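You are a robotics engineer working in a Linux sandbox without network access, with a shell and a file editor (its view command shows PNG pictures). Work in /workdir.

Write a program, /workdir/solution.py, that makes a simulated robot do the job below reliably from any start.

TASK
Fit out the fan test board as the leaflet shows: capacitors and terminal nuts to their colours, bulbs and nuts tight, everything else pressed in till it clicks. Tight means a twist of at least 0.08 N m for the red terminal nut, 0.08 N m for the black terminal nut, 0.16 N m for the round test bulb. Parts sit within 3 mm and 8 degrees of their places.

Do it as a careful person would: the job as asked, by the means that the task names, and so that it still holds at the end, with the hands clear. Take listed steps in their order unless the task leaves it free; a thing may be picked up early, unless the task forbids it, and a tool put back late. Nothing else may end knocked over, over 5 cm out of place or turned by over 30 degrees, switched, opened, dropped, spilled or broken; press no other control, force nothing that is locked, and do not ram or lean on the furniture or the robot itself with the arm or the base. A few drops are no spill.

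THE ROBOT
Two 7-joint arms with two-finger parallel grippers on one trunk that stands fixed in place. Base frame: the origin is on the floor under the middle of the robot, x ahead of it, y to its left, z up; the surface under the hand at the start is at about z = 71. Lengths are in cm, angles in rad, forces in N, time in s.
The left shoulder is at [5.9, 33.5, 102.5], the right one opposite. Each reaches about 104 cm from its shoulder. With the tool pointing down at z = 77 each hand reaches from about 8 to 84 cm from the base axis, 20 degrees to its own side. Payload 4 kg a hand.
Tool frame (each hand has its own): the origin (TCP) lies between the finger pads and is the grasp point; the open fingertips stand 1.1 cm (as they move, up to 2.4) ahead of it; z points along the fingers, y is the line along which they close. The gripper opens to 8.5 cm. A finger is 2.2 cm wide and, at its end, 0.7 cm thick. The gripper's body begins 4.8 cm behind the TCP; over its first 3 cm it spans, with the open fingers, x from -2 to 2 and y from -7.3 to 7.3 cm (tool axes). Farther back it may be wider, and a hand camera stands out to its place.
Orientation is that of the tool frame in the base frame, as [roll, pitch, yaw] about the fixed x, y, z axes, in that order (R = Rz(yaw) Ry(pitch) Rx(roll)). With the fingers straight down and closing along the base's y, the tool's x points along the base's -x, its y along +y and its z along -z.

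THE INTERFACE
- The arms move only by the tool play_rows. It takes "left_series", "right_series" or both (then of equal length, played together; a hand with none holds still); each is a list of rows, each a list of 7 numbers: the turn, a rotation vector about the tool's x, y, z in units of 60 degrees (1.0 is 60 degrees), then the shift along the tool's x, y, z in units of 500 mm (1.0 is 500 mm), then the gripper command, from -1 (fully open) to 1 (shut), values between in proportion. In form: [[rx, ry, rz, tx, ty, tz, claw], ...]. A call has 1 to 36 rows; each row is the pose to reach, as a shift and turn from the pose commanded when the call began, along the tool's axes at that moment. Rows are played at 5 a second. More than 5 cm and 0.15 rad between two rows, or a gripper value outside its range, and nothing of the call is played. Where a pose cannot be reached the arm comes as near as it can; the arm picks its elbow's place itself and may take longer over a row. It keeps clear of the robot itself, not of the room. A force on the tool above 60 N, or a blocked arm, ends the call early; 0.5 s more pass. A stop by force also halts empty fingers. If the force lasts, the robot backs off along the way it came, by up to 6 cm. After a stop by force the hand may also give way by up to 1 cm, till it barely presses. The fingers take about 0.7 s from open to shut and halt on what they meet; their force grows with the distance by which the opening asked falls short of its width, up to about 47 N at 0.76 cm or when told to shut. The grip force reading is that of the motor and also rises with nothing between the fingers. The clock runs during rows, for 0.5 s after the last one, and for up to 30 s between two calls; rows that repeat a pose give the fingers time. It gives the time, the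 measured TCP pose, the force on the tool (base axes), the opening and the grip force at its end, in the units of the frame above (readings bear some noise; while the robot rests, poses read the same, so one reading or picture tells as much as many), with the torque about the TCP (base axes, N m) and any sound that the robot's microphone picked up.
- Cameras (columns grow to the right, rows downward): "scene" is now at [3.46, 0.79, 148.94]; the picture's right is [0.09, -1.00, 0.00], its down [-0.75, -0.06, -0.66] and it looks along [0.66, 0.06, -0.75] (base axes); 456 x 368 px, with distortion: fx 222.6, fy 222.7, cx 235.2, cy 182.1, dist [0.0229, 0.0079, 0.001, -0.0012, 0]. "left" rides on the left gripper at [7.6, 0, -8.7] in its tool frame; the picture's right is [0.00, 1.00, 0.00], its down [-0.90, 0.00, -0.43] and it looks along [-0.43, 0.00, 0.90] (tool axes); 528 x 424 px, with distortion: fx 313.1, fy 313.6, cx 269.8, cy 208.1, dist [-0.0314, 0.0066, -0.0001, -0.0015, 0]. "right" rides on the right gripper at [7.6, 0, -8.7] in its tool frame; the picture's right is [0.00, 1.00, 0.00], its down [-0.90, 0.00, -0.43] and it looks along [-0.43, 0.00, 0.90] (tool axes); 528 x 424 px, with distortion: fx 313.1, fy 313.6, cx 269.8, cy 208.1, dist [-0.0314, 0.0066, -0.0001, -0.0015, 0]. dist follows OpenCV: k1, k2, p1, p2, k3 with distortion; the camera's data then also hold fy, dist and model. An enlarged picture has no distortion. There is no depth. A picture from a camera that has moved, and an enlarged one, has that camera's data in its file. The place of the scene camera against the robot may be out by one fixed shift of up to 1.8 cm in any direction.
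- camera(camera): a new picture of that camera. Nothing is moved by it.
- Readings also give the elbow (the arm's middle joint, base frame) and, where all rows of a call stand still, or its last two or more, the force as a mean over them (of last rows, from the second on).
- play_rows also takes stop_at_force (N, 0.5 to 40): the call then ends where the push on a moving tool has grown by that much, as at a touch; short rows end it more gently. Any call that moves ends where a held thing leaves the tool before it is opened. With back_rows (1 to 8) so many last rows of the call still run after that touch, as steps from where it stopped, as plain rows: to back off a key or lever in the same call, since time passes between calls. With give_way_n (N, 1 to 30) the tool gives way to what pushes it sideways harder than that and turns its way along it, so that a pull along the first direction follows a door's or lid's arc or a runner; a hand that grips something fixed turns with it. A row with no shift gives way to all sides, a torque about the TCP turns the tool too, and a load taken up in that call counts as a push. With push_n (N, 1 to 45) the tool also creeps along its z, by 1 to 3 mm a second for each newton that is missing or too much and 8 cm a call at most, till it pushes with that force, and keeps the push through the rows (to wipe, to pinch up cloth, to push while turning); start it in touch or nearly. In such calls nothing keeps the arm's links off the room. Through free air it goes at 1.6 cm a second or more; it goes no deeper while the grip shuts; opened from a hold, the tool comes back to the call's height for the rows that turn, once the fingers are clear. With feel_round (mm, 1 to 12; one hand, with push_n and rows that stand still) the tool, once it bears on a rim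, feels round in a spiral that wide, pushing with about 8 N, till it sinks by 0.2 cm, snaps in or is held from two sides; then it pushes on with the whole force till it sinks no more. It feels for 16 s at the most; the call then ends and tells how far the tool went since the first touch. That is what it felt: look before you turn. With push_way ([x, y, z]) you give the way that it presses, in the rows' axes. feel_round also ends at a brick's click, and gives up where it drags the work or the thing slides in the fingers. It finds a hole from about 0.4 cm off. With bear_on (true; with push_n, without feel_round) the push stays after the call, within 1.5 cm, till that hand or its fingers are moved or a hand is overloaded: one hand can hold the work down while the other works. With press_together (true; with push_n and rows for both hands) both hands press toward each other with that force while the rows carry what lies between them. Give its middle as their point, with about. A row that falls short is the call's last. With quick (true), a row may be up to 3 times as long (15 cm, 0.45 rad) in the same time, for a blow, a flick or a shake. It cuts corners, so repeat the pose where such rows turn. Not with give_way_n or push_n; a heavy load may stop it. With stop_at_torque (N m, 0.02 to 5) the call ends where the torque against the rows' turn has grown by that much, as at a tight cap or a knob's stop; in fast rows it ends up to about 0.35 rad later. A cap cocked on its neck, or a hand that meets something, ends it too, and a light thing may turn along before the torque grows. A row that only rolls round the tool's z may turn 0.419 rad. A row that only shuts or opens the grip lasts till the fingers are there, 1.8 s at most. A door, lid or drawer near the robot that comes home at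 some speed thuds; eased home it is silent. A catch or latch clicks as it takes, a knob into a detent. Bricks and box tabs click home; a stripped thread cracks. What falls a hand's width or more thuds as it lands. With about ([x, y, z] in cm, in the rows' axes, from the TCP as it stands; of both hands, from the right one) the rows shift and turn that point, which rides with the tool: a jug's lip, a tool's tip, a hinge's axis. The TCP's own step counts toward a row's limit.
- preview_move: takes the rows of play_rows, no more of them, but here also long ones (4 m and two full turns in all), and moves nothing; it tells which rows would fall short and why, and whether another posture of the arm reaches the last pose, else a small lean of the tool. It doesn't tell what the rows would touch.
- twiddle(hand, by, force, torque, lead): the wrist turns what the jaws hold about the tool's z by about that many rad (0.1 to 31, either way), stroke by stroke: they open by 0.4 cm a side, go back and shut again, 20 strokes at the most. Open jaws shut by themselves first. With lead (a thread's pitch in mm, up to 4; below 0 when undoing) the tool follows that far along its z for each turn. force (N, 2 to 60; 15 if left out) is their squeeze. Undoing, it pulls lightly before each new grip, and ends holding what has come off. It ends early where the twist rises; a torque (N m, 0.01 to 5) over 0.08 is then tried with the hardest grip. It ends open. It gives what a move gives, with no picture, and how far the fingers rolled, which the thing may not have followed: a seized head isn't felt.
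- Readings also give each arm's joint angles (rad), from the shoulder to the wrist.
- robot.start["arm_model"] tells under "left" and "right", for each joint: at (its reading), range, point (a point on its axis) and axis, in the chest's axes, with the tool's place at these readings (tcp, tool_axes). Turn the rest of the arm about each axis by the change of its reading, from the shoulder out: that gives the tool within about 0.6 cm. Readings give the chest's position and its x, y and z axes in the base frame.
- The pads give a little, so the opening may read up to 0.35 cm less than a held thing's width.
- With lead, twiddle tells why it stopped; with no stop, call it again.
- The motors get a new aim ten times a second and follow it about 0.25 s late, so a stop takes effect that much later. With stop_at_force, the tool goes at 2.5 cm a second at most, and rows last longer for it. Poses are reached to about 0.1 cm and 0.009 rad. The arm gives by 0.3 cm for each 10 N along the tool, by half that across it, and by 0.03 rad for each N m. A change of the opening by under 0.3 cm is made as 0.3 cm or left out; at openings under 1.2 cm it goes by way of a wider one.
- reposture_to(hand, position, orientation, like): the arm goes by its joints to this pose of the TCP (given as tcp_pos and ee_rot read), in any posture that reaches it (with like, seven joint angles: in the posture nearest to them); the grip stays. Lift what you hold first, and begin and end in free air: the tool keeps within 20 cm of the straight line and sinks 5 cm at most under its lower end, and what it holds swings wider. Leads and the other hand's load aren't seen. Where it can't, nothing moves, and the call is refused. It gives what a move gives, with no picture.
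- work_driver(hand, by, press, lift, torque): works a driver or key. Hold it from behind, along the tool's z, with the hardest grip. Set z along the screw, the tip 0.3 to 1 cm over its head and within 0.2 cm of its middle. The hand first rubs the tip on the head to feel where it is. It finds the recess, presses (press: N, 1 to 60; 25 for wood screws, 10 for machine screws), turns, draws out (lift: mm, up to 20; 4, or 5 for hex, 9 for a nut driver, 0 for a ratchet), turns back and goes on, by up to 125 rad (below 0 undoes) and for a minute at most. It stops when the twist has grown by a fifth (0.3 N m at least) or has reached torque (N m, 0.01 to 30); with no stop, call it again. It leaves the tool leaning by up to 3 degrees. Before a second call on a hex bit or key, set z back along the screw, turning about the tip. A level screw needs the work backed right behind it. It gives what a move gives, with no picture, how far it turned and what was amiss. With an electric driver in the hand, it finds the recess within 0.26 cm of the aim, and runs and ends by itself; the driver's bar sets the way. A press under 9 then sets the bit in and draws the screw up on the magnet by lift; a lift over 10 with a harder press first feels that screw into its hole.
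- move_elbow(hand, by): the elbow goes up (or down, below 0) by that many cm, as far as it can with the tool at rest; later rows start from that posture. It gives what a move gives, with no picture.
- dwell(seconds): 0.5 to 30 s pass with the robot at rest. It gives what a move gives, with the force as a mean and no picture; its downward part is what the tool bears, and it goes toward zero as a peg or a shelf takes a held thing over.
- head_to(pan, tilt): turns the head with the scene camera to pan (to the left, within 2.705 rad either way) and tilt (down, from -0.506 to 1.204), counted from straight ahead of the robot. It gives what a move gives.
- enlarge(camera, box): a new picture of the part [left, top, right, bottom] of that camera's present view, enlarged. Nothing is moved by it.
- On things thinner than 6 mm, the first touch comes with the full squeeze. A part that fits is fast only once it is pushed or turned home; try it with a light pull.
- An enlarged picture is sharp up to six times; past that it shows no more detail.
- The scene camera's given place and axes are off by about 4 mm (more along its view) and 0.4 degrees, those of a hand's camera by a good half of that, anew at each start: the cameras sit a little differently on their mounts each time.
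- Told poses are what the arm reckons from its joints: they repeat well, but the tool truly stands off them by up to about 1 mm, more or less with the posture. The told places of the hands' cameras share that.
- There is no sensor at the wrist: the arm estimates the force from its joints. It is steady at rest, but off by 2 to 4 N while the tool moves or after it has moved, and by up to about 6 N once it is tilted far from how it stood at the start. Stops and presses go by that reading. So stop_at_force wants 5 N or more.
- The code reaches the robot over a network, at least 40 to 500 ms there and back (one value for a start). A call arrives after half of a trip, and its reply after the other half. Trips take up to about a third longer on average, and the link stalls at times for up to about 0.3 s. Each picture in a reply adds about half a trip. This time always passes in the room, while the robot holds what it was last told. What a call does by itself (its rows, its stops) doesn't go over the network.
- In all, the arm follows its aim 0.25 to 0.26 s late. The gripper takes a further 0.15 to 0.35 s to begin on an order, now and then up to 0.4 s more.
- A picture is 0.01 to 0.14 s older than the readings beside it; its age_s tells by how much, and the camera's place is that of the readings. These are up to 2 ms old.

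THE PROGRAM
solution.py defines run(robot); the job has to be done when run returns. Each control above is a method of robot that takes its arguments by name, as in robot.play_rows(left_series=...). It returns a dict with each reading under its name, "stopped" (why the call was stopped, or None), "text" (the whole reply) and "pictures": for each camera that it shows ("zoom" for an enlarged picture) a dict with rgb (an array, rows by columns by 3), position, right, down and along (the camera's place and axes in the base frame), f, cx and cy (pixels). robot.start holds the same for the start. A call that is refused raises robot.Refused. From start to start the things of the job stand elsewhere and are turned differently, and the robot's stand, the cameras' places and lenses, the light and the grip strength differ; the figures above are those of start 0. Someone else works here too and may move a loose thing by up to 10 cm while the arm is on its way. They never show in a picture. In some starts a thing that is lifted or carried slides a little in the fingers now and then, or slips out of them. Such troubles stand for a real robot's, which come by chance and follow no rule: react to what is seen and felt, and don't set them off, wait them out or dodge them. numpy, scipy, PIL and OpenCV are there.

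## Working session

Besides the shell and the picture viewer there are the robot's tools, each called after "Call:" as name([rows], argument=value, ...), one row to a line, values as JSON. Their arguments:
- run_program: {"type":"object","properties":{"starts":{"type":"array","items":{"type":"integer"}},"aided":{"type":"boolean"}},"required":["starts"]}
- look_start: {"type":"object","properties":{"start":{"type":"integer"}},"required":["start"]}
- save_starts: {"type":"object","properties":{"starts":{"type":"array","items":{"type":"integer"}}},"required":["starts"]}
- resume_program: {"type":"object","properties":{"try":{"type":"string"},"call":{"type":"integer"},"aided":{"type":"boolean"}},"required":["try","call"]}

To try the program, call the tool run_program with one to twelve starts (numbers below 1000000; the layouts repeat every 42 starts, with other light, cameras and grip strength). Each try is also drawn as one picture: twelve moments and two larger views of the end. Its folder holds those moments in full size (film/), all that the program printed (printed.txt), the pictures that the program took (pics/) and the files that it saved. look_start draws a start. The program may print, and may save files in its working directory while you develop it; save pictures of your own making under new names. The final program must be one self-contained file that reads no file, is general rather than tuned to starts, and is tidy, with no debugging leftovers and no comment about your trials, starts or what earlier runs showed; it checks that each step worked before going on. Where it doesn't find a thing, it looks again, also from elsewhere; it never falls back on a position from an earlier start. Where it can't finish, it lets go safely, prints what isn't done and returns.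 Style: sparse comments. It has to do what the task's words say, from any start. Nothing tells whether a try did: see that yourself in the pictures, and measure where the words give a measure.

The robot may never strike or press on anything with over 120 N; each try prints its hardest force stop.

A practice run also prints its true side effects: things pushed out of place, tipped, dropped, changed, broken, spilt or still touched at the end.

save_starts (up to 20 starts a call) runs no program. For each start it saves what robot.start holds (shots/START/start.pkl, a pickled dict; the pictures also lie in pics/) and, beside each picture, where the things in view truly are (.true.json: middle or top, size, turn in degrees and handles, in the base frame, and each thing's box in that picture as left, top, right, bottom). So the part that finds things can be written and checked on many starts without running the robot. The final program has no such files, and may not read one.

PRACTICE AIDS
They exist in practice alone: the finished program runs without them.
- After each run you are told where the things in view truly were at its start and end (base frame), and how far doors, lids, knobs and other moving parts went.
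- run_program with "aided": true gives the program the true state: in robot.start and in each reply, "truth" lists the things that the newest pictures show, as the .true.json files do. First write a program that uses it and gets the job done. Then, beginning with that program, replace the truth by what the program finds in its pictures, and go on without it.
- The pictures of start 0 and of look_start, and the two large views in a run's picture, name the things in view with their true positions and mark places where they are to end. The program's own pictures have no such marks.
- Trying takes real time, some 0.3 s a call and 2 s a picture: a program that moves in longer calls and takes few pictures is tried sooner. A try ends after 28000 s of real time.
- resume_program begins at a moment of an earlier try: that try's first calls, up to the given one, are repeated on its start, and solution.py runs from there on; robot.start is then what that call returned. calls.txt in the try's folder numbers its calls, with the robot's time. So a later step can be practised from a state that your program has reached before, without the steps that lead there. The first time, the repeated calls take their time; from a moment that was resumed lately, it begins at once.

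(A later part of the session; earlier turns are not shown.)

```bash
cd /workdir && cat dev/d_arm.py dev/e_bench.py
```

```text
# ---------------------------------------------------------------- arms

class Setback(Exception):
    """A step did not work; the part is to be tried afresh."""


class Missing(Setback):
    """A part is nowhere to be seen."""


def zyz(R):
    return (np.arctan2(R[..., 1, 2], R[..., 0, 2]), np.arccos(R[..., 2, 2].clip(-1, 1)),
            np.arctan2(R[..., 2, 1], -R[..., 2, 0]))


class Linkage:
    """Closed-form kinematics of one arm, taken as ball, hinge and ball."""

    SWIVELS = np.radians([0, 12, 24, 36, 48, 60, 72])

    def __init__(self, model, chest):
        points, axes = np.array(model["point"]), np.array(model["axis"])
        self.shoulder = np.array([*points[0, :2], points[1, 2]]) + chest
        self.side = np.sign(self.shoulder[1])
        self.upper, self.fore = np.linalg.norm(points[3] - points[1]), np.linalg.norm(points[5] - points[3])
        self.hand = np.linalg.norm(model["tcp"] - points[5])
        self.limits = np.array(model["range"])[:, 1]
        R, self.signs = np.eye(3), []
        for k, (axis, q) in enumerate(zip(axes, model["at"])):
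            self.signs.append(np.sign((R.T @ axis)[1 if k % 2 else 2]))
            R = turn(unit(axis) * q) @ R
        self.signs = np.array(self.signs)
        self.mount = R.T @ np.array(model["tool_axes"]).T

    def forward(self, q):
        """The tool's pose, the elbow and the wrist."""
        R, frames = np.eye(3), []
        for k in range(7):
            R = R @ about(EY if k % 2 else EZ, q[..., k] * self.signs[k])
            frames.append(R)
        elbow = self.shoulder + frames[2][..., 2] * self.upper
        wrist = elbow + frames[4][..., 2] * self.fore
        return pose(R @ self.mount, wrist + R[..., 2] * self.hand), elbow, wrist

    def is_usual(self, q):
        """Whether the joints stand as solve would have them: the wrist not folded over, the shoulder not wound up."""
        return q[5] * self.signs[5] > -0.7 and q[1] * self.signs[1] > -0.3 and np.all(np.abs(q[[0, 2]]) < 2.9)

    def is_steady(self, T):
        """For each tool pose, whether the wrist keeps clear of where it would flip round."""
        q, strain = self.solve(T)
        return (strain < 0.85) & (q[:, 5] * self.signs[5] > 0.5)

    def solve(self, T):
        """For each tool pose, the easiest joint angles and their strain; 1 or more is out of reach."""
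        T = np.asarray(T).reshape(-1, 1, 4, 4)
        line = T[..., :3, 3] - T[..., :3, 2] * self.hand - self.shoulder
        length = np.linalg.norm(line, axis=-1, keepdims=True)
        span, line = length.clip(20, self.upper + self.fore - 0.01), line / length
        up = unit(EZ - line * line[..., 2:])
        out = np.cos(self.SWIVELS)[:, None] * up + np.sin(self.SWIVELS)[:, None] * self.side * np.cross(up, line)
        cos = (self.upper ** 2 + span ** 2 - self.fore ** 2) / (2 * self.upper * span)
        u = line * cos + out * np.sqrt(1 - cos ** 2)
        f, n = unit(line * span - u * self.upper), np.cross(out, line)
        U, F = (np.stack([np.cross(n, a), n, a], -1) for a in (u, f))
        q = np.stack([*zyz(U), np.arccos((u * f).sum(-1).clip(-1, 1)),
                      *zyz(np.swapaxes(F, -1, -2) @ T[..., :3, :3] @ self.mount.T)], -1) * self.signs
        room = self.limits - np.abs(q)
        strain = np.max([(length[..., 0] - self.upper - self.fore + 5.5) / 4 + 0 * room[..., 0],
                         (0.45 - room[..., 5]) / 0.35, (0.6 - np.abs(q[..., 5])) / 0.35, (0.4 - room[..., 3]) / 0.3,
                         (0.65 - room[..., 6]) / 0.45, (0.65 - room[..., 4]) / 0.4, (0.5 - room[..., 1]) / 0.4,
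                         (0.35 - np.abs(q[..., 1])) / 0.25], 0).clip(0)
        best = (strain + 0.5 * (self.SWIVELS - 0.1) ** 2).argmin(1)
        rows = np.arange(len(q))
        return q[rows, best], strain[rows, best]


FINGERS_DOWN = np.diag([1.0, -1, -1])
ROW_SHIFT, ROW_TURN = 4.0, 0.13


def line_to(start, goal, step=ROW_SHIFT):
    length, turned = gap(start, goal)
    n = int(max(length / step, turned / ROW_TURN)) + 1
    return [between(start, goal, k / n) for k in range(1, n + 1)]


class Arm:
    """An arm with its gripper and its camera. Part and grasp tell what it holds, and how; sight is the picture
    that the grasp was measured in, and doubt what has happened since."""

    def __init__(self, robot, side, readings):
        self.robot, self.side, self.readings = robot, side, readings
        self.link = Linkage(robot.start["arm_model"][side], np.array(robot.start["chest position"]))
        self.lens = robot.start["pictures"][side]
        self.mount, self.balance = inv(self.T) @ told_pose(self.lens), np.ones(3)
        self.rest = pose(FINGERS_DOWN, (36, 48 * self.link.side, 102))
        self.opening = 8.5
        self.part = self.grasp = self.planned = self.sight = self.doubt = None

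    def reading(self, name):
        return np.array(self.readings[f"{self.side}_{name}"])

    @property
    def T(self):
        return pose(Rotation.from_euler("xyz", self.reading("ee_rot")).as_matrix(), self.reading("tcp_pos"))

    @property
    def width(self):
        return float(self.reading("gripper_width"))

    @property
    def roll_left(self):
        """How much farther the wrist can safely roll clockwise."""
        return self.link.limits[6] - 0.3 - self.reading("joint angles")[6] * self.link.signs[6]

    @property
    def load(self):
        """The pose of the held part."""
        return self.T @ inv(self.grasp.G)

    @property
    def pinches(self):
        return self.width > max(0.5, self.opening + 0.15, self.grasp.width - 1.3)

    @property
    def blind(self):
        return hand_shape(round(self.width, 1)), self.T

    def call(self, control, **arguments):
        try:
            reply = getattr(self.robot, control)(**arguments)
        except self.robot.Refused as refusal:
            note('REFUSED', control, refusal)  #D
            raise Setback(f"{control} was refused: {refusal}") from None
        self.readings.update(reply)
        called(self, control, arguments, reply)  #D
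        self.readings["clicked"] |= any(sound in str(reply.get("heard")) for sound in ("snap", "click"))
        if self.part and (not self.pinches or "left the tool" in str(reply["stopped"])):
            raise Setback(f"the {self.part.kind.name} slipped")
        return reply

    def play(self, poses, **options):
        """Takes the tool through the poses; gives why it did not get to the end, or None."""
        for k in range(0, len(poses), 36):
            steps = inv(self.T) @ np.array(poses[k:k + 36])
            rows = np.c_[rotvec(steps[:, :3, :3]) / (60 * DEG), steps[:, :3, 3] / 50,
                         np.full(len(steps), 1 - min(self.opening, 8.5) / 4.25)]
            reply = self.call("play_rows", **{self.side + "_series": rows.tolist()}, **options)
            if reply["stopped"] or any("out of reach" in key for key in reply):
                return reply["stopped"] or "out of reach"
        return None

    def move(self, goal, step=ROW_SHIFT, **options):
        return self.play(line_to(self.T, goal, step), **options)

    def creep(self, goal, step=0.5, force=8):
        """Goes straight to the goal or till it touches something; tells whether it got there."""
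        return not self.move(goal, step, stop_at_force=force) or gap(self.T, goal)[0] < 0.25

    def grip(self, opening):
        self.opening = opening
        self.play([self.T])

    def push(self, force, poses, **options):
        """Goes through the poses while pressing straight down."""
        return self.play(poses, push_n=force, push_way=(-self.T[2, :3]).tolist(), **options)

    def press(self, force):
        """Presses on the spot, giving way sideways so that nothing gets cocked."""
        self.push(force, [self.T] * 8, give_way_n=3)

    def is_held_down(self):
        """Pulls lightly; tells whether what is in the fingers stayed where it is."""
        low = self.T
        self.move(moved(low, 0.5 * EZ), 0.15)
        note('  PULL rose', self.T[2, 3] - low[2, 3], self.reading('contact_force'))  #D
        if self.T[2, 3] - low[2, 3] > 0.22:
            return False
        self.move(moved(self.T, -0.4 * EZ), 0.2)
        return True

    def cloud(self):
        clouds = [hand_cloud(round(2 * w) / 2, 0.0) for w in (self.width, self.width if self.part else self.opening)]
        if self.part:
            clouds.append(apply(inv(self.grasp.G), self.part.shape.points))
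        return np.float32(np.vstack(clouds))

    def path(self, goal, relief):
        """Poses along which the joints turn evenly, raised so as to pass over everything."""
        start, share = self.T, np.linspace(0, 1, 61)
        joints = self.reading("joint angles")
        swept = self.link.forward(joints + share[:, None] * (self.link.solve(goal)[0][0] - joints))[0]
        first, last = inv(swept[0]) @ start, inv(swept[-1]) @ goal
        P = np.array([T @ between(first, last, t) for T, t in zip(swept, share)])
        run = np.cumsum([0] + [np.dot(gap(A, B), (1, 12)) for A, B in zip(P, P[1:])])
        least = P[:, 2, 3] + relief.lift(P, self.cloud())
        P[:, 2, 3] = np.maximum(P[:, 2, 3], ((least - 1e3 * (least < P[:, 2, 3] + 1e-3))
                                             - 0.7 * (np.abs(run - run[:, None]) - 1).clip(0)).max(1))
        rows = np.cumsum([0] + [max(np.divide(gap(A, B), (ROW_SHIFT, ROW_TURN))) + 1e-6 for A, B in zip(P, P[1:])])
        marks = np.interp(np.linspace(0, rows[-1], int(rows[-1]) + 2), rows, np.arange(len(P)) * (1 - 1e-9))
        poses = [between(P[int(m)], P[int(m) + 1], m % 1) for m in marks]
        if gap(start, P[0])[0] > 0.3:
            poses = line_to(start, P[0], 3) + poses
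        return poses + line_to(P[-1], goal, 2)

    def travel(self, goal, relief):
        """Goes to the goal through free air; tells whether it got there."""
        for attempt in range(3):
            if attempt == 2 or not self.link.is_usual(self.reading("joint angles")):
                self.unwind(goal, relief)
            why = self.play(self.path(goal, relief))
            if why and why != "out of reach":
                raise Setback(f"the {self.side} arm was stopped on its way: {why}")
            if np.all(np.less(gap(self.T, goal), (0.6, 0.04))):
                return True
        return False

    def unwind(self, goal, relief):
        """Changes, well above the bench, to the posture that suits the goal."""
        def aloft(T):
            return moved(T, EZ * relief.lift(T, self.cloud(), 9))

        self.move(aloft(self.T))
        self.move(aloft(moved(self.T, (self.rest - self.T)[:3, 3] * 0.5)))
        goal = aloft(goal)
        with contextlib.suppress(self.robot.Refused):
            self.readings.update(self.robot.reposture_to(
                hand=self.side, position=goal[:3, 3].tolist(), like=self.link.solve(goal)[0][0].tolist(),
                orientation=Rotation.from_matrix(goal[:3, :3]).as_euler("xyz").tolist()))
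        note('UNWIND', self.side, gap(self.T, goal), self.reading('joint angles'), self.link.solve(goal))  #D

    def rise(self, relief):
        """Goes straight up till the hand and its load are above whatever is near."""
        lift = relief.lift(self.T, self.cloud(), 0.5)
        if lift > 0.2:
            self.move(moved(self.T, EZ * lift), 1.5)

    def park(self, relief):
        if gap(self.T, self.rest)[0] > 3:
            self.travel(self.rest, relief)

    def viewpoint(self, eye, target, relief, roll=0):
        """A tool pose with the camera at or near eye and the target well clear of the fingers in its picture."""
        eyes = eye + np.outer(np.arange(0, 25, 4), unit((self.link.shoulder - eye) * (1, 1, 0)))
        R = np.array([swing(EZ, target - e) for e in eyes])[:, None] @ yaws(10) @ swing([0, -0.25, 1], EZ)
        tools = (pose(R, eyes[:, None]) @ inv(self.mount)).reshape(-1, 4, 4)
        strain, turned = self.link.solve(tools)[1], np.arccos((tools[:, :3, 0] @ about(EZ, roll * DEG)[:, 0]).clip(-1, 1))
        cost = 2 * strain + 10 * (strain > 0.85) + turned + 0.5 * np.repeat(np.arange(len(eyes)), 36)
        handy = np.argsort(cost)[:40]
        lift = relief.lift(tools[handy], self.cloud())
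        k = (cost[handy] + 0.5 * lift).argmin()
        return moved(tools[handy[k]], EZ * lift[k])

    def view(self, centre=None, radius=0.0, blinds=()):
        """A picture from the hand: all of it, or an enlarged one of what lies within radius of centre."""
        if centre is None:
            picture = self.call("camera", camera=self.side)["pictures"][self.side]
        else:
            x, y, depth = apply(inv(self.T @ self.mount), centre)
            scale, size = self.lens["f"] / max(depth, 1), np.array(self.lens["rgb"].shape[1::-1])
            half = size * np.clip(radius * scale / size[1], 1 / 12, 1 / 2)
            middle = np.clip((x * scale + self.lens["cx"], y * scale + self.lens["cy"]), half, size - half)
            box = [int(v) for v in (*(middle - half), *(middle + half))]
            picture = self.call("enlarge", camera=self.side, box=box)["pictures"]["zoom"]
        return View(picture, self.T @ self.mount, self.balance, [self.blind, *blinds])


# ---------------------------------------------------------------- what stands where

class Part:
    """One of the twenty parts. T is its pose while it lies loose, bay its pose on the board once it is fitted,
    and faith how much speaks for which of its ends is which."""

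    def __init__(self, kind):
        self.kind, self.shape = kind, kind.shape
        self.T = self.bay = self.last_seen = None
        self.held, self.astray, self.setbacks, self.bad_holds = False, False, 0, []
        self.faith = 0.0

    @property
    def centre(self):
        return apply(self.T, self.shape.middle)

    def lose(self):
        self.last_seen, self.T, self.bay = self.centre, None, None
        self.held, self.astray, self.setbacks = False, True, self.setbacks + 1


def leaflet_shape():
    """The room that the leaflet and its stand take up behind the board."""
    s = Shape()
    s._hull(np.array([(x, y, z) for y in (-25.1, 17.5) for x, z in ((20, -4.5), (20, -3.9), (34.7, 22.8), (42, -4.5))]))
    return s.finish()


LEAFLET = leaflet_shape()


def overlap(kind, T, things):
    """The share of the part's core that lies inside other things."""
    P = apply(T, kind.core)
    inside = np.zeros(len(P), bool)
    for shape, U in things:
        if np.linalg.norm(apply(U, shape.middle) - P[0]) < shape.reach + 2 * kind.shape.reach:
            inside |= shape.distance(apply(inv(U), P)) < -0.1
    return inside.mean()


class Bench:
    """The board, the two mats and the parts, as last seen."""

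    def __init__(self, jobs):
        self.jobs, self.parts = jobs, [Part(job.kind) for job in jobs]
        self.board = self.origin = None
        self.mats = {}

    @property
    def table(self):
        return self.board[2, 3] - BOARD_HEIGHT

    def loose(self):
        return [p for p in self.parts if p.T is not None and p.bay is None and not p.held]

    def things(self, *skip):
        return [(BOARD, self.board), (LEAFLET, self.origin), *[(MATS[side], T) for side, T in self.mats.items()],
                *[(p.shape, self.board @ p.bay) for p in self.parts if p.bay is not None and p not in skip],
                *[(p.shape, p.T) for p in self.loose() if p not in skip]]

    def grounds(self, centre, radius, on_board):
        """Free points of the table, the mats and perhaps the plate around a spot, grouped by how a part leans there."""
        P = grid([*centre[:2], self.table], radius, 0.25)
        x, y, _ = apply(inv(self.origin), P).T
        P = P[(x > -23) & (y > -50) & ((x < 20) | (np.abs(y + 3.8) > 21))]
        over = (np.abs(apply(inv(self.board), P)[:, :2]) < (11.3, 16.3)).all(1)
        P[over, 2] = self.board[2, 3]
        P = P if on_board else P[~over]
        for shape, T in self.things():
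            if shape.reach < 5:
                near = np.nonzero(np.linalg.norm(P - apply(T, shape.middle), axis=1) < shape.reach)[0]
                P = np.delete(P, near[shape.distance(apply(inv(T), P[near] + 1.1 * EZ)) < 0], 0)
        slopes = []
        for T in self.mats.values():
            beyond = apply(inv(T), P)[:, [0, 1, 0, 1]] * (1, 1, -1, -1) - np.tile(MAT_SIZE, 2) / 2
            for k, out in enumerate((EX, EY, -EX, -EY)):
                edge = (beyond.argmax(1) == k) & (np.abs(beyond[:, k] - 0.5) < 1.2) & (P[:, 2] < T[2, 3])
                slopes.append((about(T[:3, :3] @ np.cross(EZ, out), 18 * DEG),
                               P[edge] + np.outer(MAT_HEIGHT - 0.33 * beyond[edge, k], EZ)))
            P[:, 2] = np.maximum(P[:, 2], T[2, 3] * (beyond.max(1) < 0.2))
        return [(UPRIGHT, P), *slopes]

    def places(self, kind, grounds, fallen):
        places = [(rest, *ground) for rest in (kind.rests if fallen else kind.usual) for ground in grounds]
        mat = self.mats.get("right" if kind.name == "lens" else "left")
        if kind.in_holder and mat is not None:
            spots = [grid(apply(mat, np.array([*at, kind.in_holder + kind.shape.low[2]])), 1.25 * (kind.name == "link"), 0.25)
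                     for at in HOLDERS[kind.name]]
            places.append((UPRIGHT, UPRIGHT, np.vstack(spots)))
        for job in self.jobs:
            if fallen and job.kind is kind and not job.part:
                heights = np.arange(0, job.depth + 0.3, 0.25) + kind.shape.low[2]
                places.append((UPRIGHT, UPRIGHT, apply(self.board @ job.seat, np.outer(heights, EZ))))
        return places

    def is_seated(self, kind, T):
        return any(job.takes(kind, T, self.board) for job in self.jobs if not job.part)

    def settle(self, kind, T, views, others, rough=True):
        """Fits a guess to the pictures that show it; gives its score and its pose."""
        top = apply(T, kind.shape.middle)[None] + 0.5 * EZ
        views = [v for v in views if v.clear(top, [(BOARD, self.board)] * int(top[0, 2] < self.board[2, 3]))[0]]
        if len(views) < 2:
            return None, T
        if rough:
            T = fit(kind.shape, T, views, (0.45, 0.35, 0.25), belief((1, 1, 0.1), (0.025, 0.025, 0.3)), others, 3)
        T = fit(kind.shape, T, views, (0.3, 0.2, 0.15, 0.1), belief((1, 1, 0.4), (0.15, 0.15, 0.3)), others, 2)
        return judge(kind.shape, T, views, others, kind.colour), T

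    def sort_out(self, views, centre, radius, wanted, fallen):
        """Checks the parts that the pictures should show, then seeks the missing ones of the wanted kinds."""
        for part in self.loose():
            score, T = self.settle(part.kind, part.T, views, self.things(part), False)
            if score is not None:
                part.last_seen, part.T = part.centre, T if score > SURE else None
        missing = [p for p in self.parts if p.T is None and p.bay is None and not p.held and p.kind.name in wanted]
        if not missing:
            return
        cues, known, found = [Cues(v, 1.0) for v in views], self.things(), []
        grounds = self.grounds(centre, radius, fallen)
        for kind in dict.fromkeys(p.kind for p in missing):
            count = sum(p.kind is kind for p in missing)
            tries = guesses(kind, self.places(kind, grounds, fallen), cues, 8 + 5 * count + 6 * fallen)
            found += [(*self.settle(kind, T, views, known), kind) for T in tries]
        found = [(score * (0.8 if T[2, 2] < -0.9 else 0.55 if self.is_seated(kind, T) else 1), T, kind)
                 for score, T, kind in found if score]
        while missing and found:
            found.sort(key=first_of)
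            score, T, kind = found.pop()
            if score < DOUBTFUL:
                break
            part = next((p for p in missing if p.kind is kind), None)
            others = self.things()[int(self.is_seated(kind, T)):]
            if part and overlap(kind, T, others) < (0.25 if kind.name == "bulb" else 0.1):
                part.T, part.faith = T, 0.5 if fallen else 1.5
                missing.remove(part)
                part.score = score  #D
        self.left_over = found  #D
        for part in self.loose():
            part.T = self.settle(part.kind, part.T, views, self.things(part), False)[1]
            for view in views if part.kind.family == "capacitor" else ():
                part.T = right_way_round(part, part.T, view, self.things(part))


SURE, DOUBTFUL = 0.3, 0.22
CLOSE_UP = (0.2, 0.14, 0.1, 0.07, 0.05)


def close_fit(shape, T, view, others, info, wide=()):
    return fit(shape, T, [view], wide + CLOSE_UP, info, others, play=0.005)


def end_over_end(T, length):
    return T @ pose(about(EY, np.pi), length * EZ)


def end_vote(kind, T, view, others):
    """How much the colour of a capacitor's visible end speaks for this pose; below zero it speaks against it."""
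    length = kind.shape.high[2]
    facing, z, out = max((unit(view.eye - apply(T, z * EZ)) @ T[:3, 2] * out, z, out) for z, out in ((0, -1), (length, 1)))
    disc, rim = (apply(T, r * yaws(18)[:, 0] + z * EZ) for r in (0.5, 1.1))
    disc = disc[view.clear(disc, in_line(kind.shape, T, view, others))]
    if facing < 0.22 or len(disc) < 8:
        return 0.0
    colour = np.median(view.colours(disc), 0) + 10
    if kind.name.startswith("white"):  # the metal end can glare, so a bright end proves little
        return out * np.clip(5 - 8 * colour.mean() / np.percentile(view.colours(rim).mean(1) + 10, 70), -1, 3)
    hue = np.array(PALETTE[COLOURS[kind.colour]][:2])
    return out * np.clip(4 - 8 * np.log(colour[:2] / colour[1:]) @ hue / (hue @ hue), -3, 3)


def right_way_round(part, T, view, others):
    """The pose, turned end over end once the pictures taken so far speak against it."""
    shape = part.shape
    if part.kind.family == "capacitor":
        other, vote = end_over_end(T, shape.high[2]), end_vote(part.kind, T, view, others)
    elif part.kind.family == "rocker":
        tries = [close_fit(shape, end_over_end(T, z), view, others, belief(0.2, 0.02)) for z in (2.6, shape.high[2])]
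        other = max(tries, key=lambda U: support(shape, U, view, others))
        vote = np.clip((support(shape, T, view, others) - support(shape, other, view, others)) / 2, -3, 3)
    else:
        return T
    faith = min(part.faith + vote, 4)
    part.faith = abs(faith)
    if faith < 0 or vote < 0: note('  FAITH', part.kind.name, faith, vote)  #D
    return T if faith >= 0 else other


def fit_held(kind, expected, tool, width, view, others, margin, stiffness):
    """The pose of a held part: as expected, unless one that has slid fits better by the margin.

    The first expected pose is the likeliest. Stiffness is what a turn in the fingers costs for each rad."""
    shape, axes, by_globe = kind.shape, tool[:3, :3], kind.name == "bulb" and width > 3.6
    tight = belief((0.1, 0.06, 0.15), (0.015, 0.025, 0.015), axes)
    loose = belief((0.4, 0.06, 0.4), (0.015, 0.01 if by_globe else 0.25, 0.015), axes)
    pivot = tool @ shift(z=fingertip(width) - 0.6)

    def rank(T):
        return support(shape, T, view, others) - stiffness * min(kind.differ(T, U)[1] for U in expected)

    stayed = [close_fit(shape, T, view, others, tight) for T in expected]
    best = stayed[np.argmax([rank(T) - 1.5 * k for k, T in enumerate(stayed)])]
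    RATIO[:] = [rank(T) for T in stayed]  #D
    if margin:
        shifts = [(0, 0, 0), *(0.6 * about(EY, np.arange(0, 360, 45 if by_globe else 90) * DEG)[:, 0])]
        tries = [pivot @ pose(about(EY, a * DEG), d) @ inv(pivot) @ expected[0]
                 for a in ((0,) if by_globe else (0, -16, 16, -35, 35)) for d in shifts]
        tries = sorted((fit(shape, T, [view], (0.45, 0.3, 0.2), loose, others, 2, 0.005) for T in tries), key=rank)
        slid = max((close_fit(shape, T, view, others, loose) for T in tries[-7:]), key=rank)
        RATIO.append(rank(slid))  #D
        best = slid if rank(slid) > rank(best) + np.clip(rank(best) + 1.5, 0.5, margin) else best
    return point_bulb(shape, best, axes[:, 1], view, others) if by_globe else best


def point_bulb(shape, T, closing, view, others):
    """Swings a bulb about its globe to where the picture shows its base, unless that is hidden."""
    globe, across = apply(T, shape.globe[1]), np.cross(closing, T[:3, 2])
    if angle(view.eye - globe, T[:3, 2]) < 46 * DEG or not view.clear(apply(T, EZ[None]), others)[0]:
        return T
    swings = [(a, 0) for a in np.arange(-39, 40, 1.5)] + list(itertools.product(range(-39, 40, 3), (-12, -8, -4, 4, 8, 12)))
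    tries = [pose(turn((a * closing + b * across) * DEG), globe) @ moved(T, -globe) for a, b in swings]
    return tries[np.argmax([support(shape, U, view, others, 0.25, 0.08) for U in tries] - np.abs(swings) @ (0.08, 0.12))]


RATIO = []  #D
```

```bash
cd /workdir && cat dev/f_plan.py
```

```text
# ---------------------------------------------------------------- grasps and routes

@functools.lru_cache(None)
def hand_cloud(width, slack):
    """Points on the hand when its fingers stand slack off a part of this width; the coarsest come first."""
    corners, rest = [], []
    boxes = hand_boxes(width + 2 * slack)
    for k, (size, centre, R) in enumerate(boxes + hand_boxes(width)[0:12:6]):
        finger, pad = k < 12 or k >= len(boxes), k % 6 < 2 and k < 12 or k >= len(boxes)
        half = size / 2 + (0 if pad else 0.15 if finger else 0.5)
        counts = np.ceil(2 * half / (0.45 if pad else 1.1 if finger else 2.6)).astype(int) + 1
        steps = np.array(list(itertools.product(*[np.linspace(-1, 1, n) for n in counts])))
        outer = (np.abs(steps) == 1).sum(1)
        P = centre + steps * half @ R.T
        shown = (P[:, 2] > -21) & (P[:, 2] > -0.5 if k >= len(boxes) else True)
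        corners.append(P[shown & (outer == 3)])
        rest.append(P[shown & (outer < 3) & (outer >= (2 if finger else 1))])
    return np.float32(np.vstack(corners + rest))


def hand_distance(width, P):
    """How far the points, given in the tool frame, keep from the hand."""
    P = np.float32(P)
    P[..., 1] = np.abs(P[..., 1])
    return np.min([(np.abs((P - np.float32(c)) @ np.float32(R)) - np.float32(size / 2)).max(-1).min(-1)
                   for size, c, R in hand_boxes(width)[6:]], 0)


class Relief:
    """A height map of the bench, also grown sideways by some margins."""

    CELL, SIZE = 0.1, np.array([800, 1300])
    MARGINS = ((0.1, 0.12, np.inf), (0.3, 0.2, 1.2), (0.55, 0.25, 0.35))

    def __init__(self, bench, *skip):
        self.corner = bench.origin[:2, 3] - (32, 62)
        self.top = np.full(self.SIZE, bench.table, np.float32)
        for shape, T in bench.things(*skip):
            for planes, corners in zip(shape.hulls, shape.corners):
                V, n = (apply(T, corners)[:, :2] - self.corner) / self.CELL, planes[:, :3] @ T[:3, :3].T
                low, high = (np.int32(v).clip(0, self.SIZE - 1) for v in (V.min(0), V.max(0) + 2))
                x, y = (self.corner[k] + self.CELL * np.arange(low[k], high[k]) - T[k, 3] for k in (0, 1))
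                roof, floor = np.full((2, len(x), len(y)), 999.0) * [[[1]], [[-1]]]
                for (a, b, c), d in zip(n, planes[:, 3]):
                    z = T[2, 3] - (a * x[:, None] + b * y + d) / (c if abs(c) > 1e-4 else 1e-4)
                    np.minimum(roof, z, roof) if c > -1e-4 else np.maximum(floor, z, floor)
                cells = self.top[low[0]:high[0], low[1]:high[1]]
                np.maximum(cells, np.where(roof >= floor, roof, 0), cells, casting="unsafe")
        self.layers = [cv2.dilate(self.top, cv2.getStructuringElement(cv2.MORPH_ELLIPSE, (2 * round(r / self.CELL) + 1,) * 2))
                       for r, _, _ in self.MARGINS]
        self.wide = cv2.dilate(self.top, np.ones((31, 31), np.uint8))

    def cells(self, P):
        i, j = (np.int32((P[..., k] - np.float32(self.corner[k])) / self.CELL + 0.5).clip(0, self.SIZE[k] - 1) for k in (0, 1))
        return i * int(self.SIZE[1]) + j

    def crowding(self, T, cloud):
        """The cost of how near the cloud comes to things at each pose; infinite if it touches."""
        cost = np.zeros(len(T))
        for k in range(0, len(T), 400):
            P = apply(np.float32(T[k:k + 400]), cloud)
            cells = self.cells(P)
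            for layer, (_, above, price) in reversed(list(zip(self.layers, self.MARGINS))):
                cost[k:k + 400][(P[..., 2] < layer.take(cells) + above).any(1)] = price
        return cost

    def lift(self, T, cloud, room=1.5):
        """How far each pose has to rise to pass over everything with room to spare."""
        P = apply(np.float32(T), cloud)
        return (self.wide.take(self.cells(P)) + room - P[..., 2]).max(-1).clip(0)


class Grasps:
    """Tool poses in a part's frame, with the width between the pads and how poor each hold is."""

    def __init__(self, G, width, flaw):
        self.G, self.width, self.flaw = (np.array(a, float) for a in (G, width, flaw))

    def __getitem__(self, k):
        return Grasps(self.G[k], self.width[k], self.flaw[k])

    def __len__(self):
        return len(self.G)


# Per pair of faces: closing axis, width, height of their middle, half extents, least share under the pads, flaw.
JAWS = {"rocker": [(EX, 4.0, 1.3, (0, 1.05, 1.25), 0, 0), (EY, 2.2, 1.3, (1.95, 0, 1.25), 0, 0),
                   (EZ, 3.1, 1.55, (1.0, 0.8, 0), 0.6, 2.5)],
        "regulator": [(EX, 4.0, 1.3, (0, 2.15, 1.25), 0, 0), (EY, 4.4, 1.3, (1.95, 0, 1.25), 0, 0)],
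        "knob": [(EY, 2.54, 0.85, (0, 0, 0.75), 0.5, 0), (EZ, 1.8, 0.9, (0.8, 0.8, 0), 0.5, 1)],
        "lens": [(EY, 1.7, 1.5, (0, 0, 0.5), 0.6, 0), (EY, 1.2, 0.5, (0, 0, 0.4), 0.6, 0.3),
                 (EZ, 2.6, 1.3, (0.3, 0.3, 0), 0.8, 2.5)],
        "capacitor": [(EY, 2.4, 2.2, (0, 0, 2.2), 0.2, 0), (EZ, 4.6, 2.3, (0.8, 0.8, 0), 0.6, 1)],
        "fuse": [(EX, 4.6, 0.7, (0, 0.7, 0.4), 0.6, 0), (EY, 2.0, 0.7, (2.0, 0, 0.4), 0.3, 0),
                 (EY, 1.2, 1.75, (1.4, 0, 0.35), 0.45, 0.6), (EZ, 3.5, 0.65, (1.1, 0.3, 0), 0.8, 3.5)],
        "link": [(EX, 3.2, 1.1, (0, 0.45, 0.85), 0.45, 0), (EY, 1.4, 1.1, (1.35, 0, 0.85), 0.25, 0),
                 (EZ, 3.5, 0.45, (1.0, 0.3, 0), 0.9, 3.5)],
        "nut": [(EY, 2.44, 0.8, (0, 0, 0.8), 0.45, 0), (EZ, 1.6, 0.8, (0.8, 0.8, 0), 0.5, 1)],
        "bulb": [(EY, 4.5, 5.35, (0.7, 0, 0.7), 1, 0), (EY, 2.6, 1.4, (0, 0, 0.9), 0.6, 0),
                 *[(about(EX, a * DEG) @ EY, 4.5, 5.35, (0.4, 0, 0.4), 1, 2) for a in (-35, -18, 18, 35)]]}


@functools.lru_cache(None)
def grasps_of(family):
    shape, found = next(k.shape for k in KINDS.values() if k.family == family), []
    for axis, width, height, half, least, flaw in JAWS[family]:
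        patch = np.unique(np.array(list(itertools.product(np.linspace(-1, 1, 13), repeat=3))) * half, axis=0)
        tip, own = fingertip(width), []
        fingers = np.array(list(itertools.product(np.linspace(-1.2, 1.2, 9), (width / 2, -width / 2),
                                                  tip + 0.1 - np.arange(0, 4, 0.3))))
        fingers = np.vstack([fingers, hand_cloud(width, 0.0)[:120]])
        for a in np.arange(0, 360, 15) * DEG:
            R = frame(about(axis, a) @ (-EZ if axis is EX else np.cross(axis, EX)), axis)
            u, _, v = (patch @ R).T
            for depth, aside in itertools.product((0.35, 0.6, 0.85, 1.1, 1.4, 1.8, 2.3), np.arange(-3, 4) * 0.45):
                within = np.abs(u - aside) < 1.06
                front = v[within].min(initial=9) + depth
                under = within & (v < front)
                if under.mean() >= max(least, 0.01) and front < v.max() + 0.9:
                    G = pose(R, height * EZ + R @ (aside, 0, front - tip))
                    if shape.distance(apply(G, fingers)).min() > -0.04:
                        off = 0.3 * abs(u[under].mean() - aside) + 0.1 * abs(aside) + 0.15 / (front - v[under].mean())
                        own.append((G, np.hypot(u[under].std(), v[under].std()), off + 1.2 * (depth < 0.5)))
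        firmest = min(0.7, max(o[1] for o in own))
        found += [(G, width, flaw + off + 2 * max(0, 1 - firm / firmest) ** 2) for G, firm, off in own]
    return Grasps(*zip(*found))


def single(grasp):
    return Grasps([grasp.G], [grasp.width], [grasp.flaw])


class Step:
    """A move with a part: what to do, by which arm, with which grasp, where; and the cost of its whole route."""

    def __init__(self, cost=np.inf, action=None, arm=None, grasp=None, T=None, slack=0.5):
        self.cost, self.arm, self.grasp, self.T, self.slack = cost, arm, grasp, T, slack
        self.action = action if np.isfinite(cost) else None

    def __lt__(self, other):
        return self.cost < other.cost


GAZE = np.array([-0.43, 0, 0.903])
HANDOVER, SET_DOWN = 2.2, 2.6


def straight_up(T):
    """The way out from between a tool's fingers that is nearest to upward."""
    y = T[..., :3, 1]
    return unit(EZ - y * y[..., 2:])


def hold_costs(arm, relief, poses, grasps, lean=50, care=1.0, slacks=(0.5, 0.3, 0.17)):
    """The cost of each grasp on the part at each pose, and the slack that the fingers may have there."""
    T = poses[:, None] @ grasps.G
    tilt, slant = np.arccos(-T[..., 2, 2].clip(-1, 1)) / DEG, np.arccos(-(T[..., 2, :3] @ GAZE).clip(-1, 1)) / DEG
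    cost = grasps.flaw + care * (0.6 * (tilt / 40) ** 2 + 0.5 * ((slant - 40).clip(0) / 25) ** 2) + 4 * T[..., 2, 1] ** 2
    cost[(tilt > lean) | (np.abs(T[..., 2, 1]) > 0.55)] = np.inf
    slack, use = np.zeros(cost.shape), np.isfinite(cost)
    if use.any():
        strain = arm.link.solve(T[use])[1]
        cost[use] += np.where(strain < 0.85, 1.3 * strain ** 2, np.inf)
    for width in np.unique(grasps.width):
        use = np.isfinite(cost) & (grasps.width == width)
        U, crowd, room = T[use], np.full(use.sum(), np.inf), np.zeros(use.sum())
        for k, s in enumerate(slacks):
            cloud, todo = hand_cloud(width, s), np.nonzero(crowd > 0.7 * k * k)[0]
            todo = todo[np.isfinite(relief.crowding(U[todo], cloud[:160]))]
            price = relief.crowding(U[todo], cloud) + 0.7 * k * k
            aslant = np.abs(U[todo, 2, 1]) > 0.1
            above = U[todo[aslant]]
            above[:, :3, 3] += 1.2 * straight_up(above)
            price[aslant] += relief.crowding(above, cloud)
            better = price < crowd[todo]
            crowd[todo[better]], room[todo[better]] = price[better], s
        cost[use] += crowd
        slack[use] = room
    return cost, slack


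def relay(kind, givers, giving, takers, taking):
    """The cheapest way to pass the part between two hands: the cost, the giver's index and the taker's grasp."""
    twins = kind.twins[::6] if kind.round else kind.twins
    i, j = (np.argsort(c)[:n][np.isfinite(np.sort(c)[:n])] for c, n in ((giving, 90), (taking, 90)))
    i, j, k = (a.ravel() for a in np.meshgrid(i, j, np.arange(len(twins))))
    offset = inv(givers.G[i]) @ twins[k] @ takers.G[j]
    apart = np.arccos(offset[:, 2, 2].clip(-1, 1)) / DEG
    bound = giving[i] + taking[j] + HANDOVER + ((apart - 115) / 70) ** 2
    order = np.array([n for n in np.argsort(bound) if apart[n] > 74], int)
    best = np.inf, None, None
    for batch in np.split(order, np.arange(250, len(order), 250)):
        if not len(batch) or bound[batch[0]] > best[0] - 0.1:
            break
        for a, b in set(zip(givers.width[i[batch]], takers.width[j[batch]])):
            n, cloud = batch[(givers.width[i[batch]] == a) & (takers.width[j[batch]] == b)], hand_cloud(b, 0.45)
            n = n[hand_distance(a, apply(offset[n], cloud[:160])) > 0.2][:40]
            if len(n):
                room = np.minimum(hand_distance(a, apply(offset[n], cloud)),
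                                  hand_distance(a + 0.8, apply(offset[n], hand_cloud(b, 0.0))) + 0.1)
                cost = np.where(room > 0.2, bound[n] + 3 * (0.6 - room).clip(0), np.inf)
                m = n[cost.argmin()]
                if cost.min() < best[0]:
                    best = cost.min(), i[m], Grasps(twins[k[m]] @ takers.G[j[m]], b, takers.flaw[j[m]])
    return best


class Planner:
    """Finds the cheapest route for a part: straight in, through the other hand, or by way of a free spot."""

    def __init__(self, arms, bench, part, job, *without):
        self.arms, self.bench, self.part, self.kind, self.job = arms, bench, part, part.kind, job
        self.relief, self.grasps, self.ends = Relief(bench, part, *without), grasps_of(part.kind.family), {}
        self.here = next((arm.T for arm in arms if arm.part is part), part.T)[:3, 3]
        for bad in part.bad_holds:
            alike = (self.grasps.width == bad.width) & (np.abs(self.grasps.G[:, 2, 2] - bad.G[2, 2]) < 0.25)
            self.grasps = Grasps(self.grasps.G, self.grasps.width, self.grasps.flaw + 0.7 * alike)

    def other(self, arm):
        return self.arms[self.arms[0] is arm]

    def seating(self, arm, grasps):
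        """The cost of fitting the part with each grasp, and the best of the poses that come to the same."""
        poses, family = self.bench.board @ self.job.seat @ self.kind.twins, self.kind.family
        cost = hold_costs(arm, self.relief, poses, grasps, 9 if family == "nut" else 47, 2.0, (0.35,))[0]
        pinch = grasps.G[:, :3, 3] + grasps.G[:, :3, 2] * (fingertip(grasps.width) - 0.7)[:, None]
        cost += grasps.flaw + 0.8 * np.linalg.norm(pinch[:, :2], axis=1)
        if family == "bulb":  # the camera has to see the base past the globe
            eye = unit(apply(grasps.G, arm.mount[None, :3, 3])[:, 0] - self.kind.shape.globe[1])
            cost += 0.1 * (54 - np.arccos(eye[:, 2]) / DEG).clip(0, 25)
        if family in ("nut", "bulb"):
            use = np.isfinite(cost)
            cost[use] += np.where(arm.link.is_steady((poses[:, None] @ grasps.G)[use]), 0, np.inf)
            ahead = np.mean([np.roll(cost, k, 0).clip(None, 12) for k in range(7)], 0)
            cost = np.where(np.isfinite(np.roll(cost, 3, 0)), (cost + ahead) / 2, np.inf)
        return cost.min(0), poses[cost.argmin(0)]

    def spots(self):
        """Points of the table and the mats, and what it costs that they are uneven, hemmed in or out of the way."""
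        relief, top = self.relief, self.relief.top
        spots = apply(self.bench.origin, np.array([(x, y, 0) for x in np.arange(-18, 9) for y in np.arange(-44, 45)]))
        steps = cv2.morphologyEx(top, cv2.MORPH_GRADIENT, np.ones((3, 3), np.uint8))
        level, room = (cv2.distanceTransform(np.uint8(free), cv2.DIST_L2, 5).take(relief.cells(spots)) * relief.CELL
                       for free in (steps < 0.2, top < self.bench.table + 1.2))
        spots[:, 2] = top.take(relief.cells(spots))
        return spots, (5 * (self.kind.shape.reach + 0.5 - level).clip(0) - room.clip(0, 6.5) + 20 * (room == 0)
                       + 0.2 * (np.abs(spots[:, 0] - 53) - 10).clip(0))

    def clearing(self, between_arms=False):
        """A level spot with room around it: near the part, or where both arms reach it."""
        spots, cost = self.spots
        far = 0.2 * np.abs(spots[:, 1]) if between_arms else 0.06 * np.linalg.norm(spots - self.here, axis=1)
        return spots[(cost + far).argmin()]

    def resting(self, rest, spot):
        """The part in this rest on the spot, in twelve turns."""
        R, shape = yaws(30) @ rest, self.kind.shape
        return pose(R, spot + EZ * ((shape.middle - shape.points) @ rest[2]).max() - R @ shape.middle)

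    def seat_costs(self):
        return {arm: self.seating(arm, self.grasps)[0] for arm in self.arms}

    def stands(self):
        """Where the part may be stood upright, and the cost of going on from there."""
        plate = apply(self.bench.board, np.array([-6.8, -2.5, 0]))
        is_free = np.ptp(self.relief.top.take(self.relief.cells(grid(plate, self.kind.shape.reach + 0.7, 0.15)))) < 0.1
        poses = np.vstack([self.resting(UPRIGHT, spot) for spot in (plate if is_free else self.clearing(), self.clearing(True))])
        onward = np.full(len(poses), np.inf)
        for arm in self.arms:
            good = np.argsort(self.seat_costs[arm])[:40]
            cost = hold_costs(arm, self.relief, poses, self.grasps[good], slacks=(0.5,))[0] + self.seat_costs[arm][good]
            onward = np.minimum(onward, cost.min(1))
        onward = onward.reshape(2, -1, 1 if self.kind.round else 6)
        return poses, SET_DOWN + (onward.min(1, keepdims=True) + np.zeros(onward.shape) + [[[0]], [[0.6]]]).ravel()

    def standing(self, arm, grasps):
        if self.kind.family not in ("rocker", "regulator", "knob", "capacitor", "nut"):
            return np.full(len(grasps), np.inf), np.zeros((len(grasps), 4, 4))
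        poses, onward = self.stands
        cost = hold_costs(arm, self.relief, poses, grasps, 47, 1.5, (0.5,))[0] + onward[:, None]
        return cost.min(0), poses[cost.argmin(0)]

    def ending(self, arm):
        """For each grasp, the cost of going on without another handover."""
        if arm not in self.ends:
            cost = self.seat_costs[arm].copy()
            if cost.min() > SET_DOWN + self.seat_costs[self.other(arm)].min() - 1:
                firm = np.nonzero(self.grasps.flaw < 0.8)[0]
                cost[firm] = np.minimum(cost[firm], self.standing(arm, self.grasps[firm])[0])
            self.ends[arm] = cost
        return self.ends[arm]

    def onward(self, arm, grasps, costs):
        """Of these grasps at these costs, the one with the cheapest route: its index and the step that follows."""
        other = self.other(arm)
        cost, poses = self.seating(arm, grasps)
        k = (cost + costs).argmin()
        best = Step(cost[k] + costs[k], "insert", arm, grasps[k], poses[k]), k
        if best[0].cost > costs.min() + SET_DOWN + 0.5:
            cost, poses = self.standing(arm, grasps)
            k = (cost + costs).argmin()
            best = min(best, (Step(cost[k] + costs[k], "set down", arm, grasps[k], poses[k]), k))
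        if best[0].cost > costs.min() + HANDOVER + 0.5:
            cost, k, taken = relay(self.kind, grasps, costs, self.grasps, self.ending(other))
            best = min(best, (Step(cost, "hand over", other, taken), k))
        if best[0].cost > costs.min() + 2 * HANDOVER + self.ending(arm).min() + 1.5:
            level = np.round(self.grasps.G[:, 2, 2], 2)
            middle = [np.where((level == z) & (self.grasps.width == w), self.grasps.flaw, np.inf).argmin()
                      for z in (1, 0.87, 0.5, 0) for w in np.unique(self.grasps.width)]
            for m in set(middle):
                between_hands = self.grasps[[m]]
                cost, k, taken = relay(self.kind, grasps, costs, between_hands, between_hands.flaw)
                if cost + HANDOVER < best[0].cost:
                    cost = relay(self.kind, between_hands, np.array([cost]), self.grasps, self.ending(arm))[0]
                    best = min(best, (Step(cost, "hand over", other, taken), k))
        return best

    def picks(self, arm, T):
        """The ways for an arm to take the part where it lies."""
        if self.kind.round and abs(T[2, 2]) < 0.995:
            T = pose(frame(T[:3, 2], np.cross(EZ, T[:3, 2])), T[:3, 3])
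        poses = T @ self.kind.twins
        cost, slack = hold_costs(arm, self.relief, poses, self.grasps)
        twin = cost.argmin(0)
        cost, slack = cost.min(0), slack[twin, np.arange(len(twin))]
        use = np.argsort(cost)[:min(150, np.isfinite(cost).sum())]
        return self.grasps[use], cost[use], poses[twin[use]], slack[use]

    def from_rest(self, T):
        best = Step()
        for arm in self.arms:
            grasps, costs, poses, slack = self.picks(arm, T)
            if len(costs) and costs.min() < best.cost:
                step, k = self.onward(arm, grasps, costs)
                if step < best:
                    best = Step(step.cost, "pick", arm, grasps[k], poses[k], slack[k])
        return best

    def from_hand(self, arm):
        """The next step with the held part; a grasp that is nearly as planned goes on as planned."""
        step = self.onward(arm, single(arm.grasp), np.zeros(1))[0]
        if np.all(np.less(gap(arm.grasp.G, arm.planned.G), (0.35, 0.12))):
            planned = self.onward(arm, single(arm.planned), np.full(1, 1.5))[0] if step.cost > HANDOVER else step
            step = min(step, planned)
        return step

    def aside(self, arm, grasp):
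        """How to put the part down out of the way, in whichever rest is easiest."""
        poses = []
        for rest in self.kind.rests:
            spun = rest @ yaws(5 if self.kind.round else 180)
            poses.append(self.resting(spun[(spun[:, 2] @ grasp.G[:3, 2]).argmin()], self.clearing(self.part.setbacks % 3 == 2)))
        if self.kind.name == "bulb":
            holders = [self.bench.mats["left"] @ shift(*at, self.kind.in_holder) for at in HOLDERS["bulb"]]
            poses += [T @ self.kind.twins for T in holders
                      if self.relief.top.take(self.relief.cells(T[:3, 3])) < T[2, 3] + 3]
        poses = np.vstack(poses)
        cost = hold_costs(arm, self.relief, poses, single(grasp), 60, slacks=(0.5,))[0][:, 0]
        return Step(cost.min(), "set down", arm, grasp, poses[cost.argmin()])

    def to_clearing(self):
        """How to take the part only to put it down elsewhere."""
        best = Step()
        for arm in self.arms:
            grasps, costs, poses, slack = self.picks(arm, self.part.T)
            for k in range(min(5, len(costs))):
                cost = costs[k] + self.aside(arm, grasps[k]).cost
                best = min(best, Step(cost, "shift", arm, grasps[k], poses[k], slack[k]))
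        return best

    def nudge(self):
        """A push with shut fingers that slides the part free: the arm, where the tool starts, and its way."""
        T, shape, crowded = self.part.T, self.kind.shape, Relief(self.bench)
        skin, tip = apply(T, shape.skin[:, :3]), Grasps([shift(z=-fingertip(0))], [0], [0])
        best = np.inf, None, None, None

        def caught(way):
            return (skin[:, 2] < self.relief.top.take(self.relief.cells(skin + way)) - 0.25).sum()

        for heading, arm in itertools.product(yaws(22.5), self.arms):
            lean = unit(np.cross(self.part.centre - arm.link.shoulder, EZ))
            R = (about(lean, np.array([0, 20, 35]) * DEG)[:, None] @ heading @ yaws(90) @ FINGERS_DOWN).reshape(-1, 3, 3)
            places = np.array(list(itertools.product(-np.arange(1, 5, 0.25), (0, -0.6, 0.6), (-0.45, 0.1))))
            starts = pose(R, (self.part.centre + places @ heading.T)[:, None]).reshape(-1, 4, 4)
            cost = hold_costs(arm, crowded, starts, tip, slacks=(0.0,))[0][:, 0]
            cost += np.repeat(np.abs(places) @ (1, 1, 0) + places[:, 2], len(R))
            start = starts[cost.argmin()] @ tip.G[0]
            for far in (1.0, 2.0, 3.2):
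                ways = np.outer(np.arange(0.2, far + 0.3, 0.2), heading[:, 0])
                if (cost.min() > best[0] or not np.isfinite(cost.min()) or max(map(caught, ways)) > caught(0) + 1
                        or np.isinf(self.relief.crowding(start + pose(None, ways) - np.eye(4), hand_cloud(0, 0.0))).any()):
                    break
                after = min(self.picks(a, moved(T, far * heading[:, 0]))[1].min(initial=8) for a in self.arms)
                best = min(best, (cost.min() + after + 0.3 * far, arm, start, ways[-1]), key=first_of)
        return best[1:]

    def meeting(self, giver, held, taker, taken):
        """Where to hold the part so that the other hand can take it."""
        zs = held.G[:3, 2], taken.G[:3, 2]
        own = frame(zs[0] - zs[1], zs[0] + zs[1] + 1e-3 * held.G[:3, 0])
        lines = [about(EZ, a * DEG) @ about(EX, b * DEG) @ EY * -giver.link.side for a in (-30, 0, 30) for b in (-20, 0, 20)]
        R = (np.array([frame(line, -EZ) for line in lines])[:, None] @ yaws(20)).reshape(-1, 3, 3) @ own.T
        R = R[np.maximum(R[:, 2] @ zs[0], R[:, 2] @ zs[1]) < 0.15]
        spots = apply(self.bench.origin, np.array([(x, y, 4) for x in (-9, -2) for y in (-23, -11, 0, 11, 23)]))
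        T = pose(R, spots[:, None] - R @ self.kind.shape.middle).reshape(-1, 4, 4)
        hands = (giver, held, (0, 7)), (taker, taken, (0, 13))

        def strain(T):
            worst = np.array([arm.link.solve(T @ g.G @ shift(z=-back))[1] for arm, g, backs in hands for back in backs])
            return np.where(worst.max(0) < 0.85, (worst ** 2).sum(0), np.inf)

        T = T[np.argsort(strain(T))[:200]]
        T[:, 2, 3] += np.max([self.relief.lift(T @ g.G @ shift(z=-back), hand_cloud(float(g.width), 0.5))
                              for _, g, backs in hands for back in backs], 0)
        centre = apply(T, self.kind.shape.middle[None])[:, 0]
        below = self.relief.top.take(self.relief.cells(centre))
        cost = strain(T) + 0.06 * (centre[:, 2] - below) + 0.4 * (below > self.bench.table + 3)
        return T[cost.argmin()] if np.isfinite(cost.min()) else None


def centred(width, z, tilts):
    """Tool poses that pinch a part's axis at height z from above, leaning by each of the tilts."""
    R = about(EY, np.array(tilts) * DEG) @ FINGERS_DOWN
    return Grasps(pose(R, z * EZ - R[:, :, 2] * (fingertip(width) - 1.1)), np.full(len(R), width), np.zeros(len(R)))


TURNING = {"nut": centred(2.48, 1.4, [0]), "bulb": centred(4.5, 5.35, [0, 15, -15, 30, -30, 45, -45])}


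def strokes(arm, relief, T, grasps, slack):
    """The handiest stroke that screws in a part standing at T: its cost, the grasp, and the part's first and last turn."""
    poses = T @ pose(about(EZ, -np.arange(24) * 15 * DEG))
    cost, best = hold_costs(arm, relief, poses, grasps, 47, 1.0, (slack,))[0], (np.inf, None, 0, 0)
    for k in range(len(grasps)):
        wrist = arm.link.solve(poses @ grasps.G[k])[0][:, 6]
        cost[~arm.link.is_steady(poses @ grasps.G[k]), k] = np.inf
        for first in range(24):
            run = (first + np.arange(21)) % 24
            fine = np.isfinite(cost[run, k]) & (np.abs(np.diff(wrist[run], prepend=wrist[first])) < 1)
            for n in range(3, np.argmin([*fine, False]) + 1):
                price = cost[run[:n], k].max() + 14 / n
                if price < best[0]:
                    best = price, grasps[k], -first * 15 * DEG, -(first + n - 1) * 15 * DEG
    return best


class Job:
    """A place on the board and its kind of part. The heights are those of the part's foot: when it is home,
    when it meets the rim, and how far below that it has surely entered. A thread has a pitch and a run in rad."""

    def __init__(self, name, x, y, home, rim, entry, pitch=0.0, run=0.0):
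        self.kind, self.seat, self.pitch, self.run = KINDS[name], shift(x, y, home), pitch, run
        self.depth, self.entry = rim - home, entry
        self.part, self.done, self.proud, self.turned = None, False, 0.0, 0.0

    def takes(self, kind, T, board):
        """Whether a part at this pose stands in this place."""
        T = inv(board @ self.seat) @ T
        return kind is self.kind and np.hypot(*T[:2, 3]) < 0.6 and -0.6 < T[2, 3] < self.depth + 0.6 and T[2, 2] > 0.9

    def receive(self, part, board):
        self.proud, self.turned = float(np.clip((inv(board @ self.seat) @ part.T)[2, 3], 0, self.depth)), 0.0
        self.part, part.bay, part.held = part, self.seat, False

    def __str__(self):
        return f"{self.kind.name} at ({self.seat[0, 3]:.1f}, {self.seat[1, 3]:.1f}) on the board"


def jobs():
    """The steps of the leaflet, in order."""
    return [*[Job("rocker", 0, y, -1.1, 0, 0.3) for y in BAYS],
            Job("regulator", 0, 11.2, -1.1, 0, 0.3),
            Job("knob", 0, 11.2, 1.6, 2.7, 0.5),
            Job("lens", 0, 5, -1.0, 0, 0.45),
            *[Job(c + " capacitor", ROW, y, 0.1, 1.4, 0.5) for c, y in zip(RING_COLOURS, BAYS)],
            *[Job("fuse", -ROW, y, 1.4, 2.5, 0.3) for y in FUSE_BAYS],
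            *[Job("link", -ROW, y, 0.25, 1.3, 0.5) for y in BAYS[:2]],
            *[Job(c + " nut", -ROW, y, 0.55, 1.8, 0.3, 0.12, 35) for c, y in TERMINALS.items()],
            *[Job("bulb", ROW, y, 0.8, 2.95, 0.85, 0.36, 17) for y in SOCKETS]]
```

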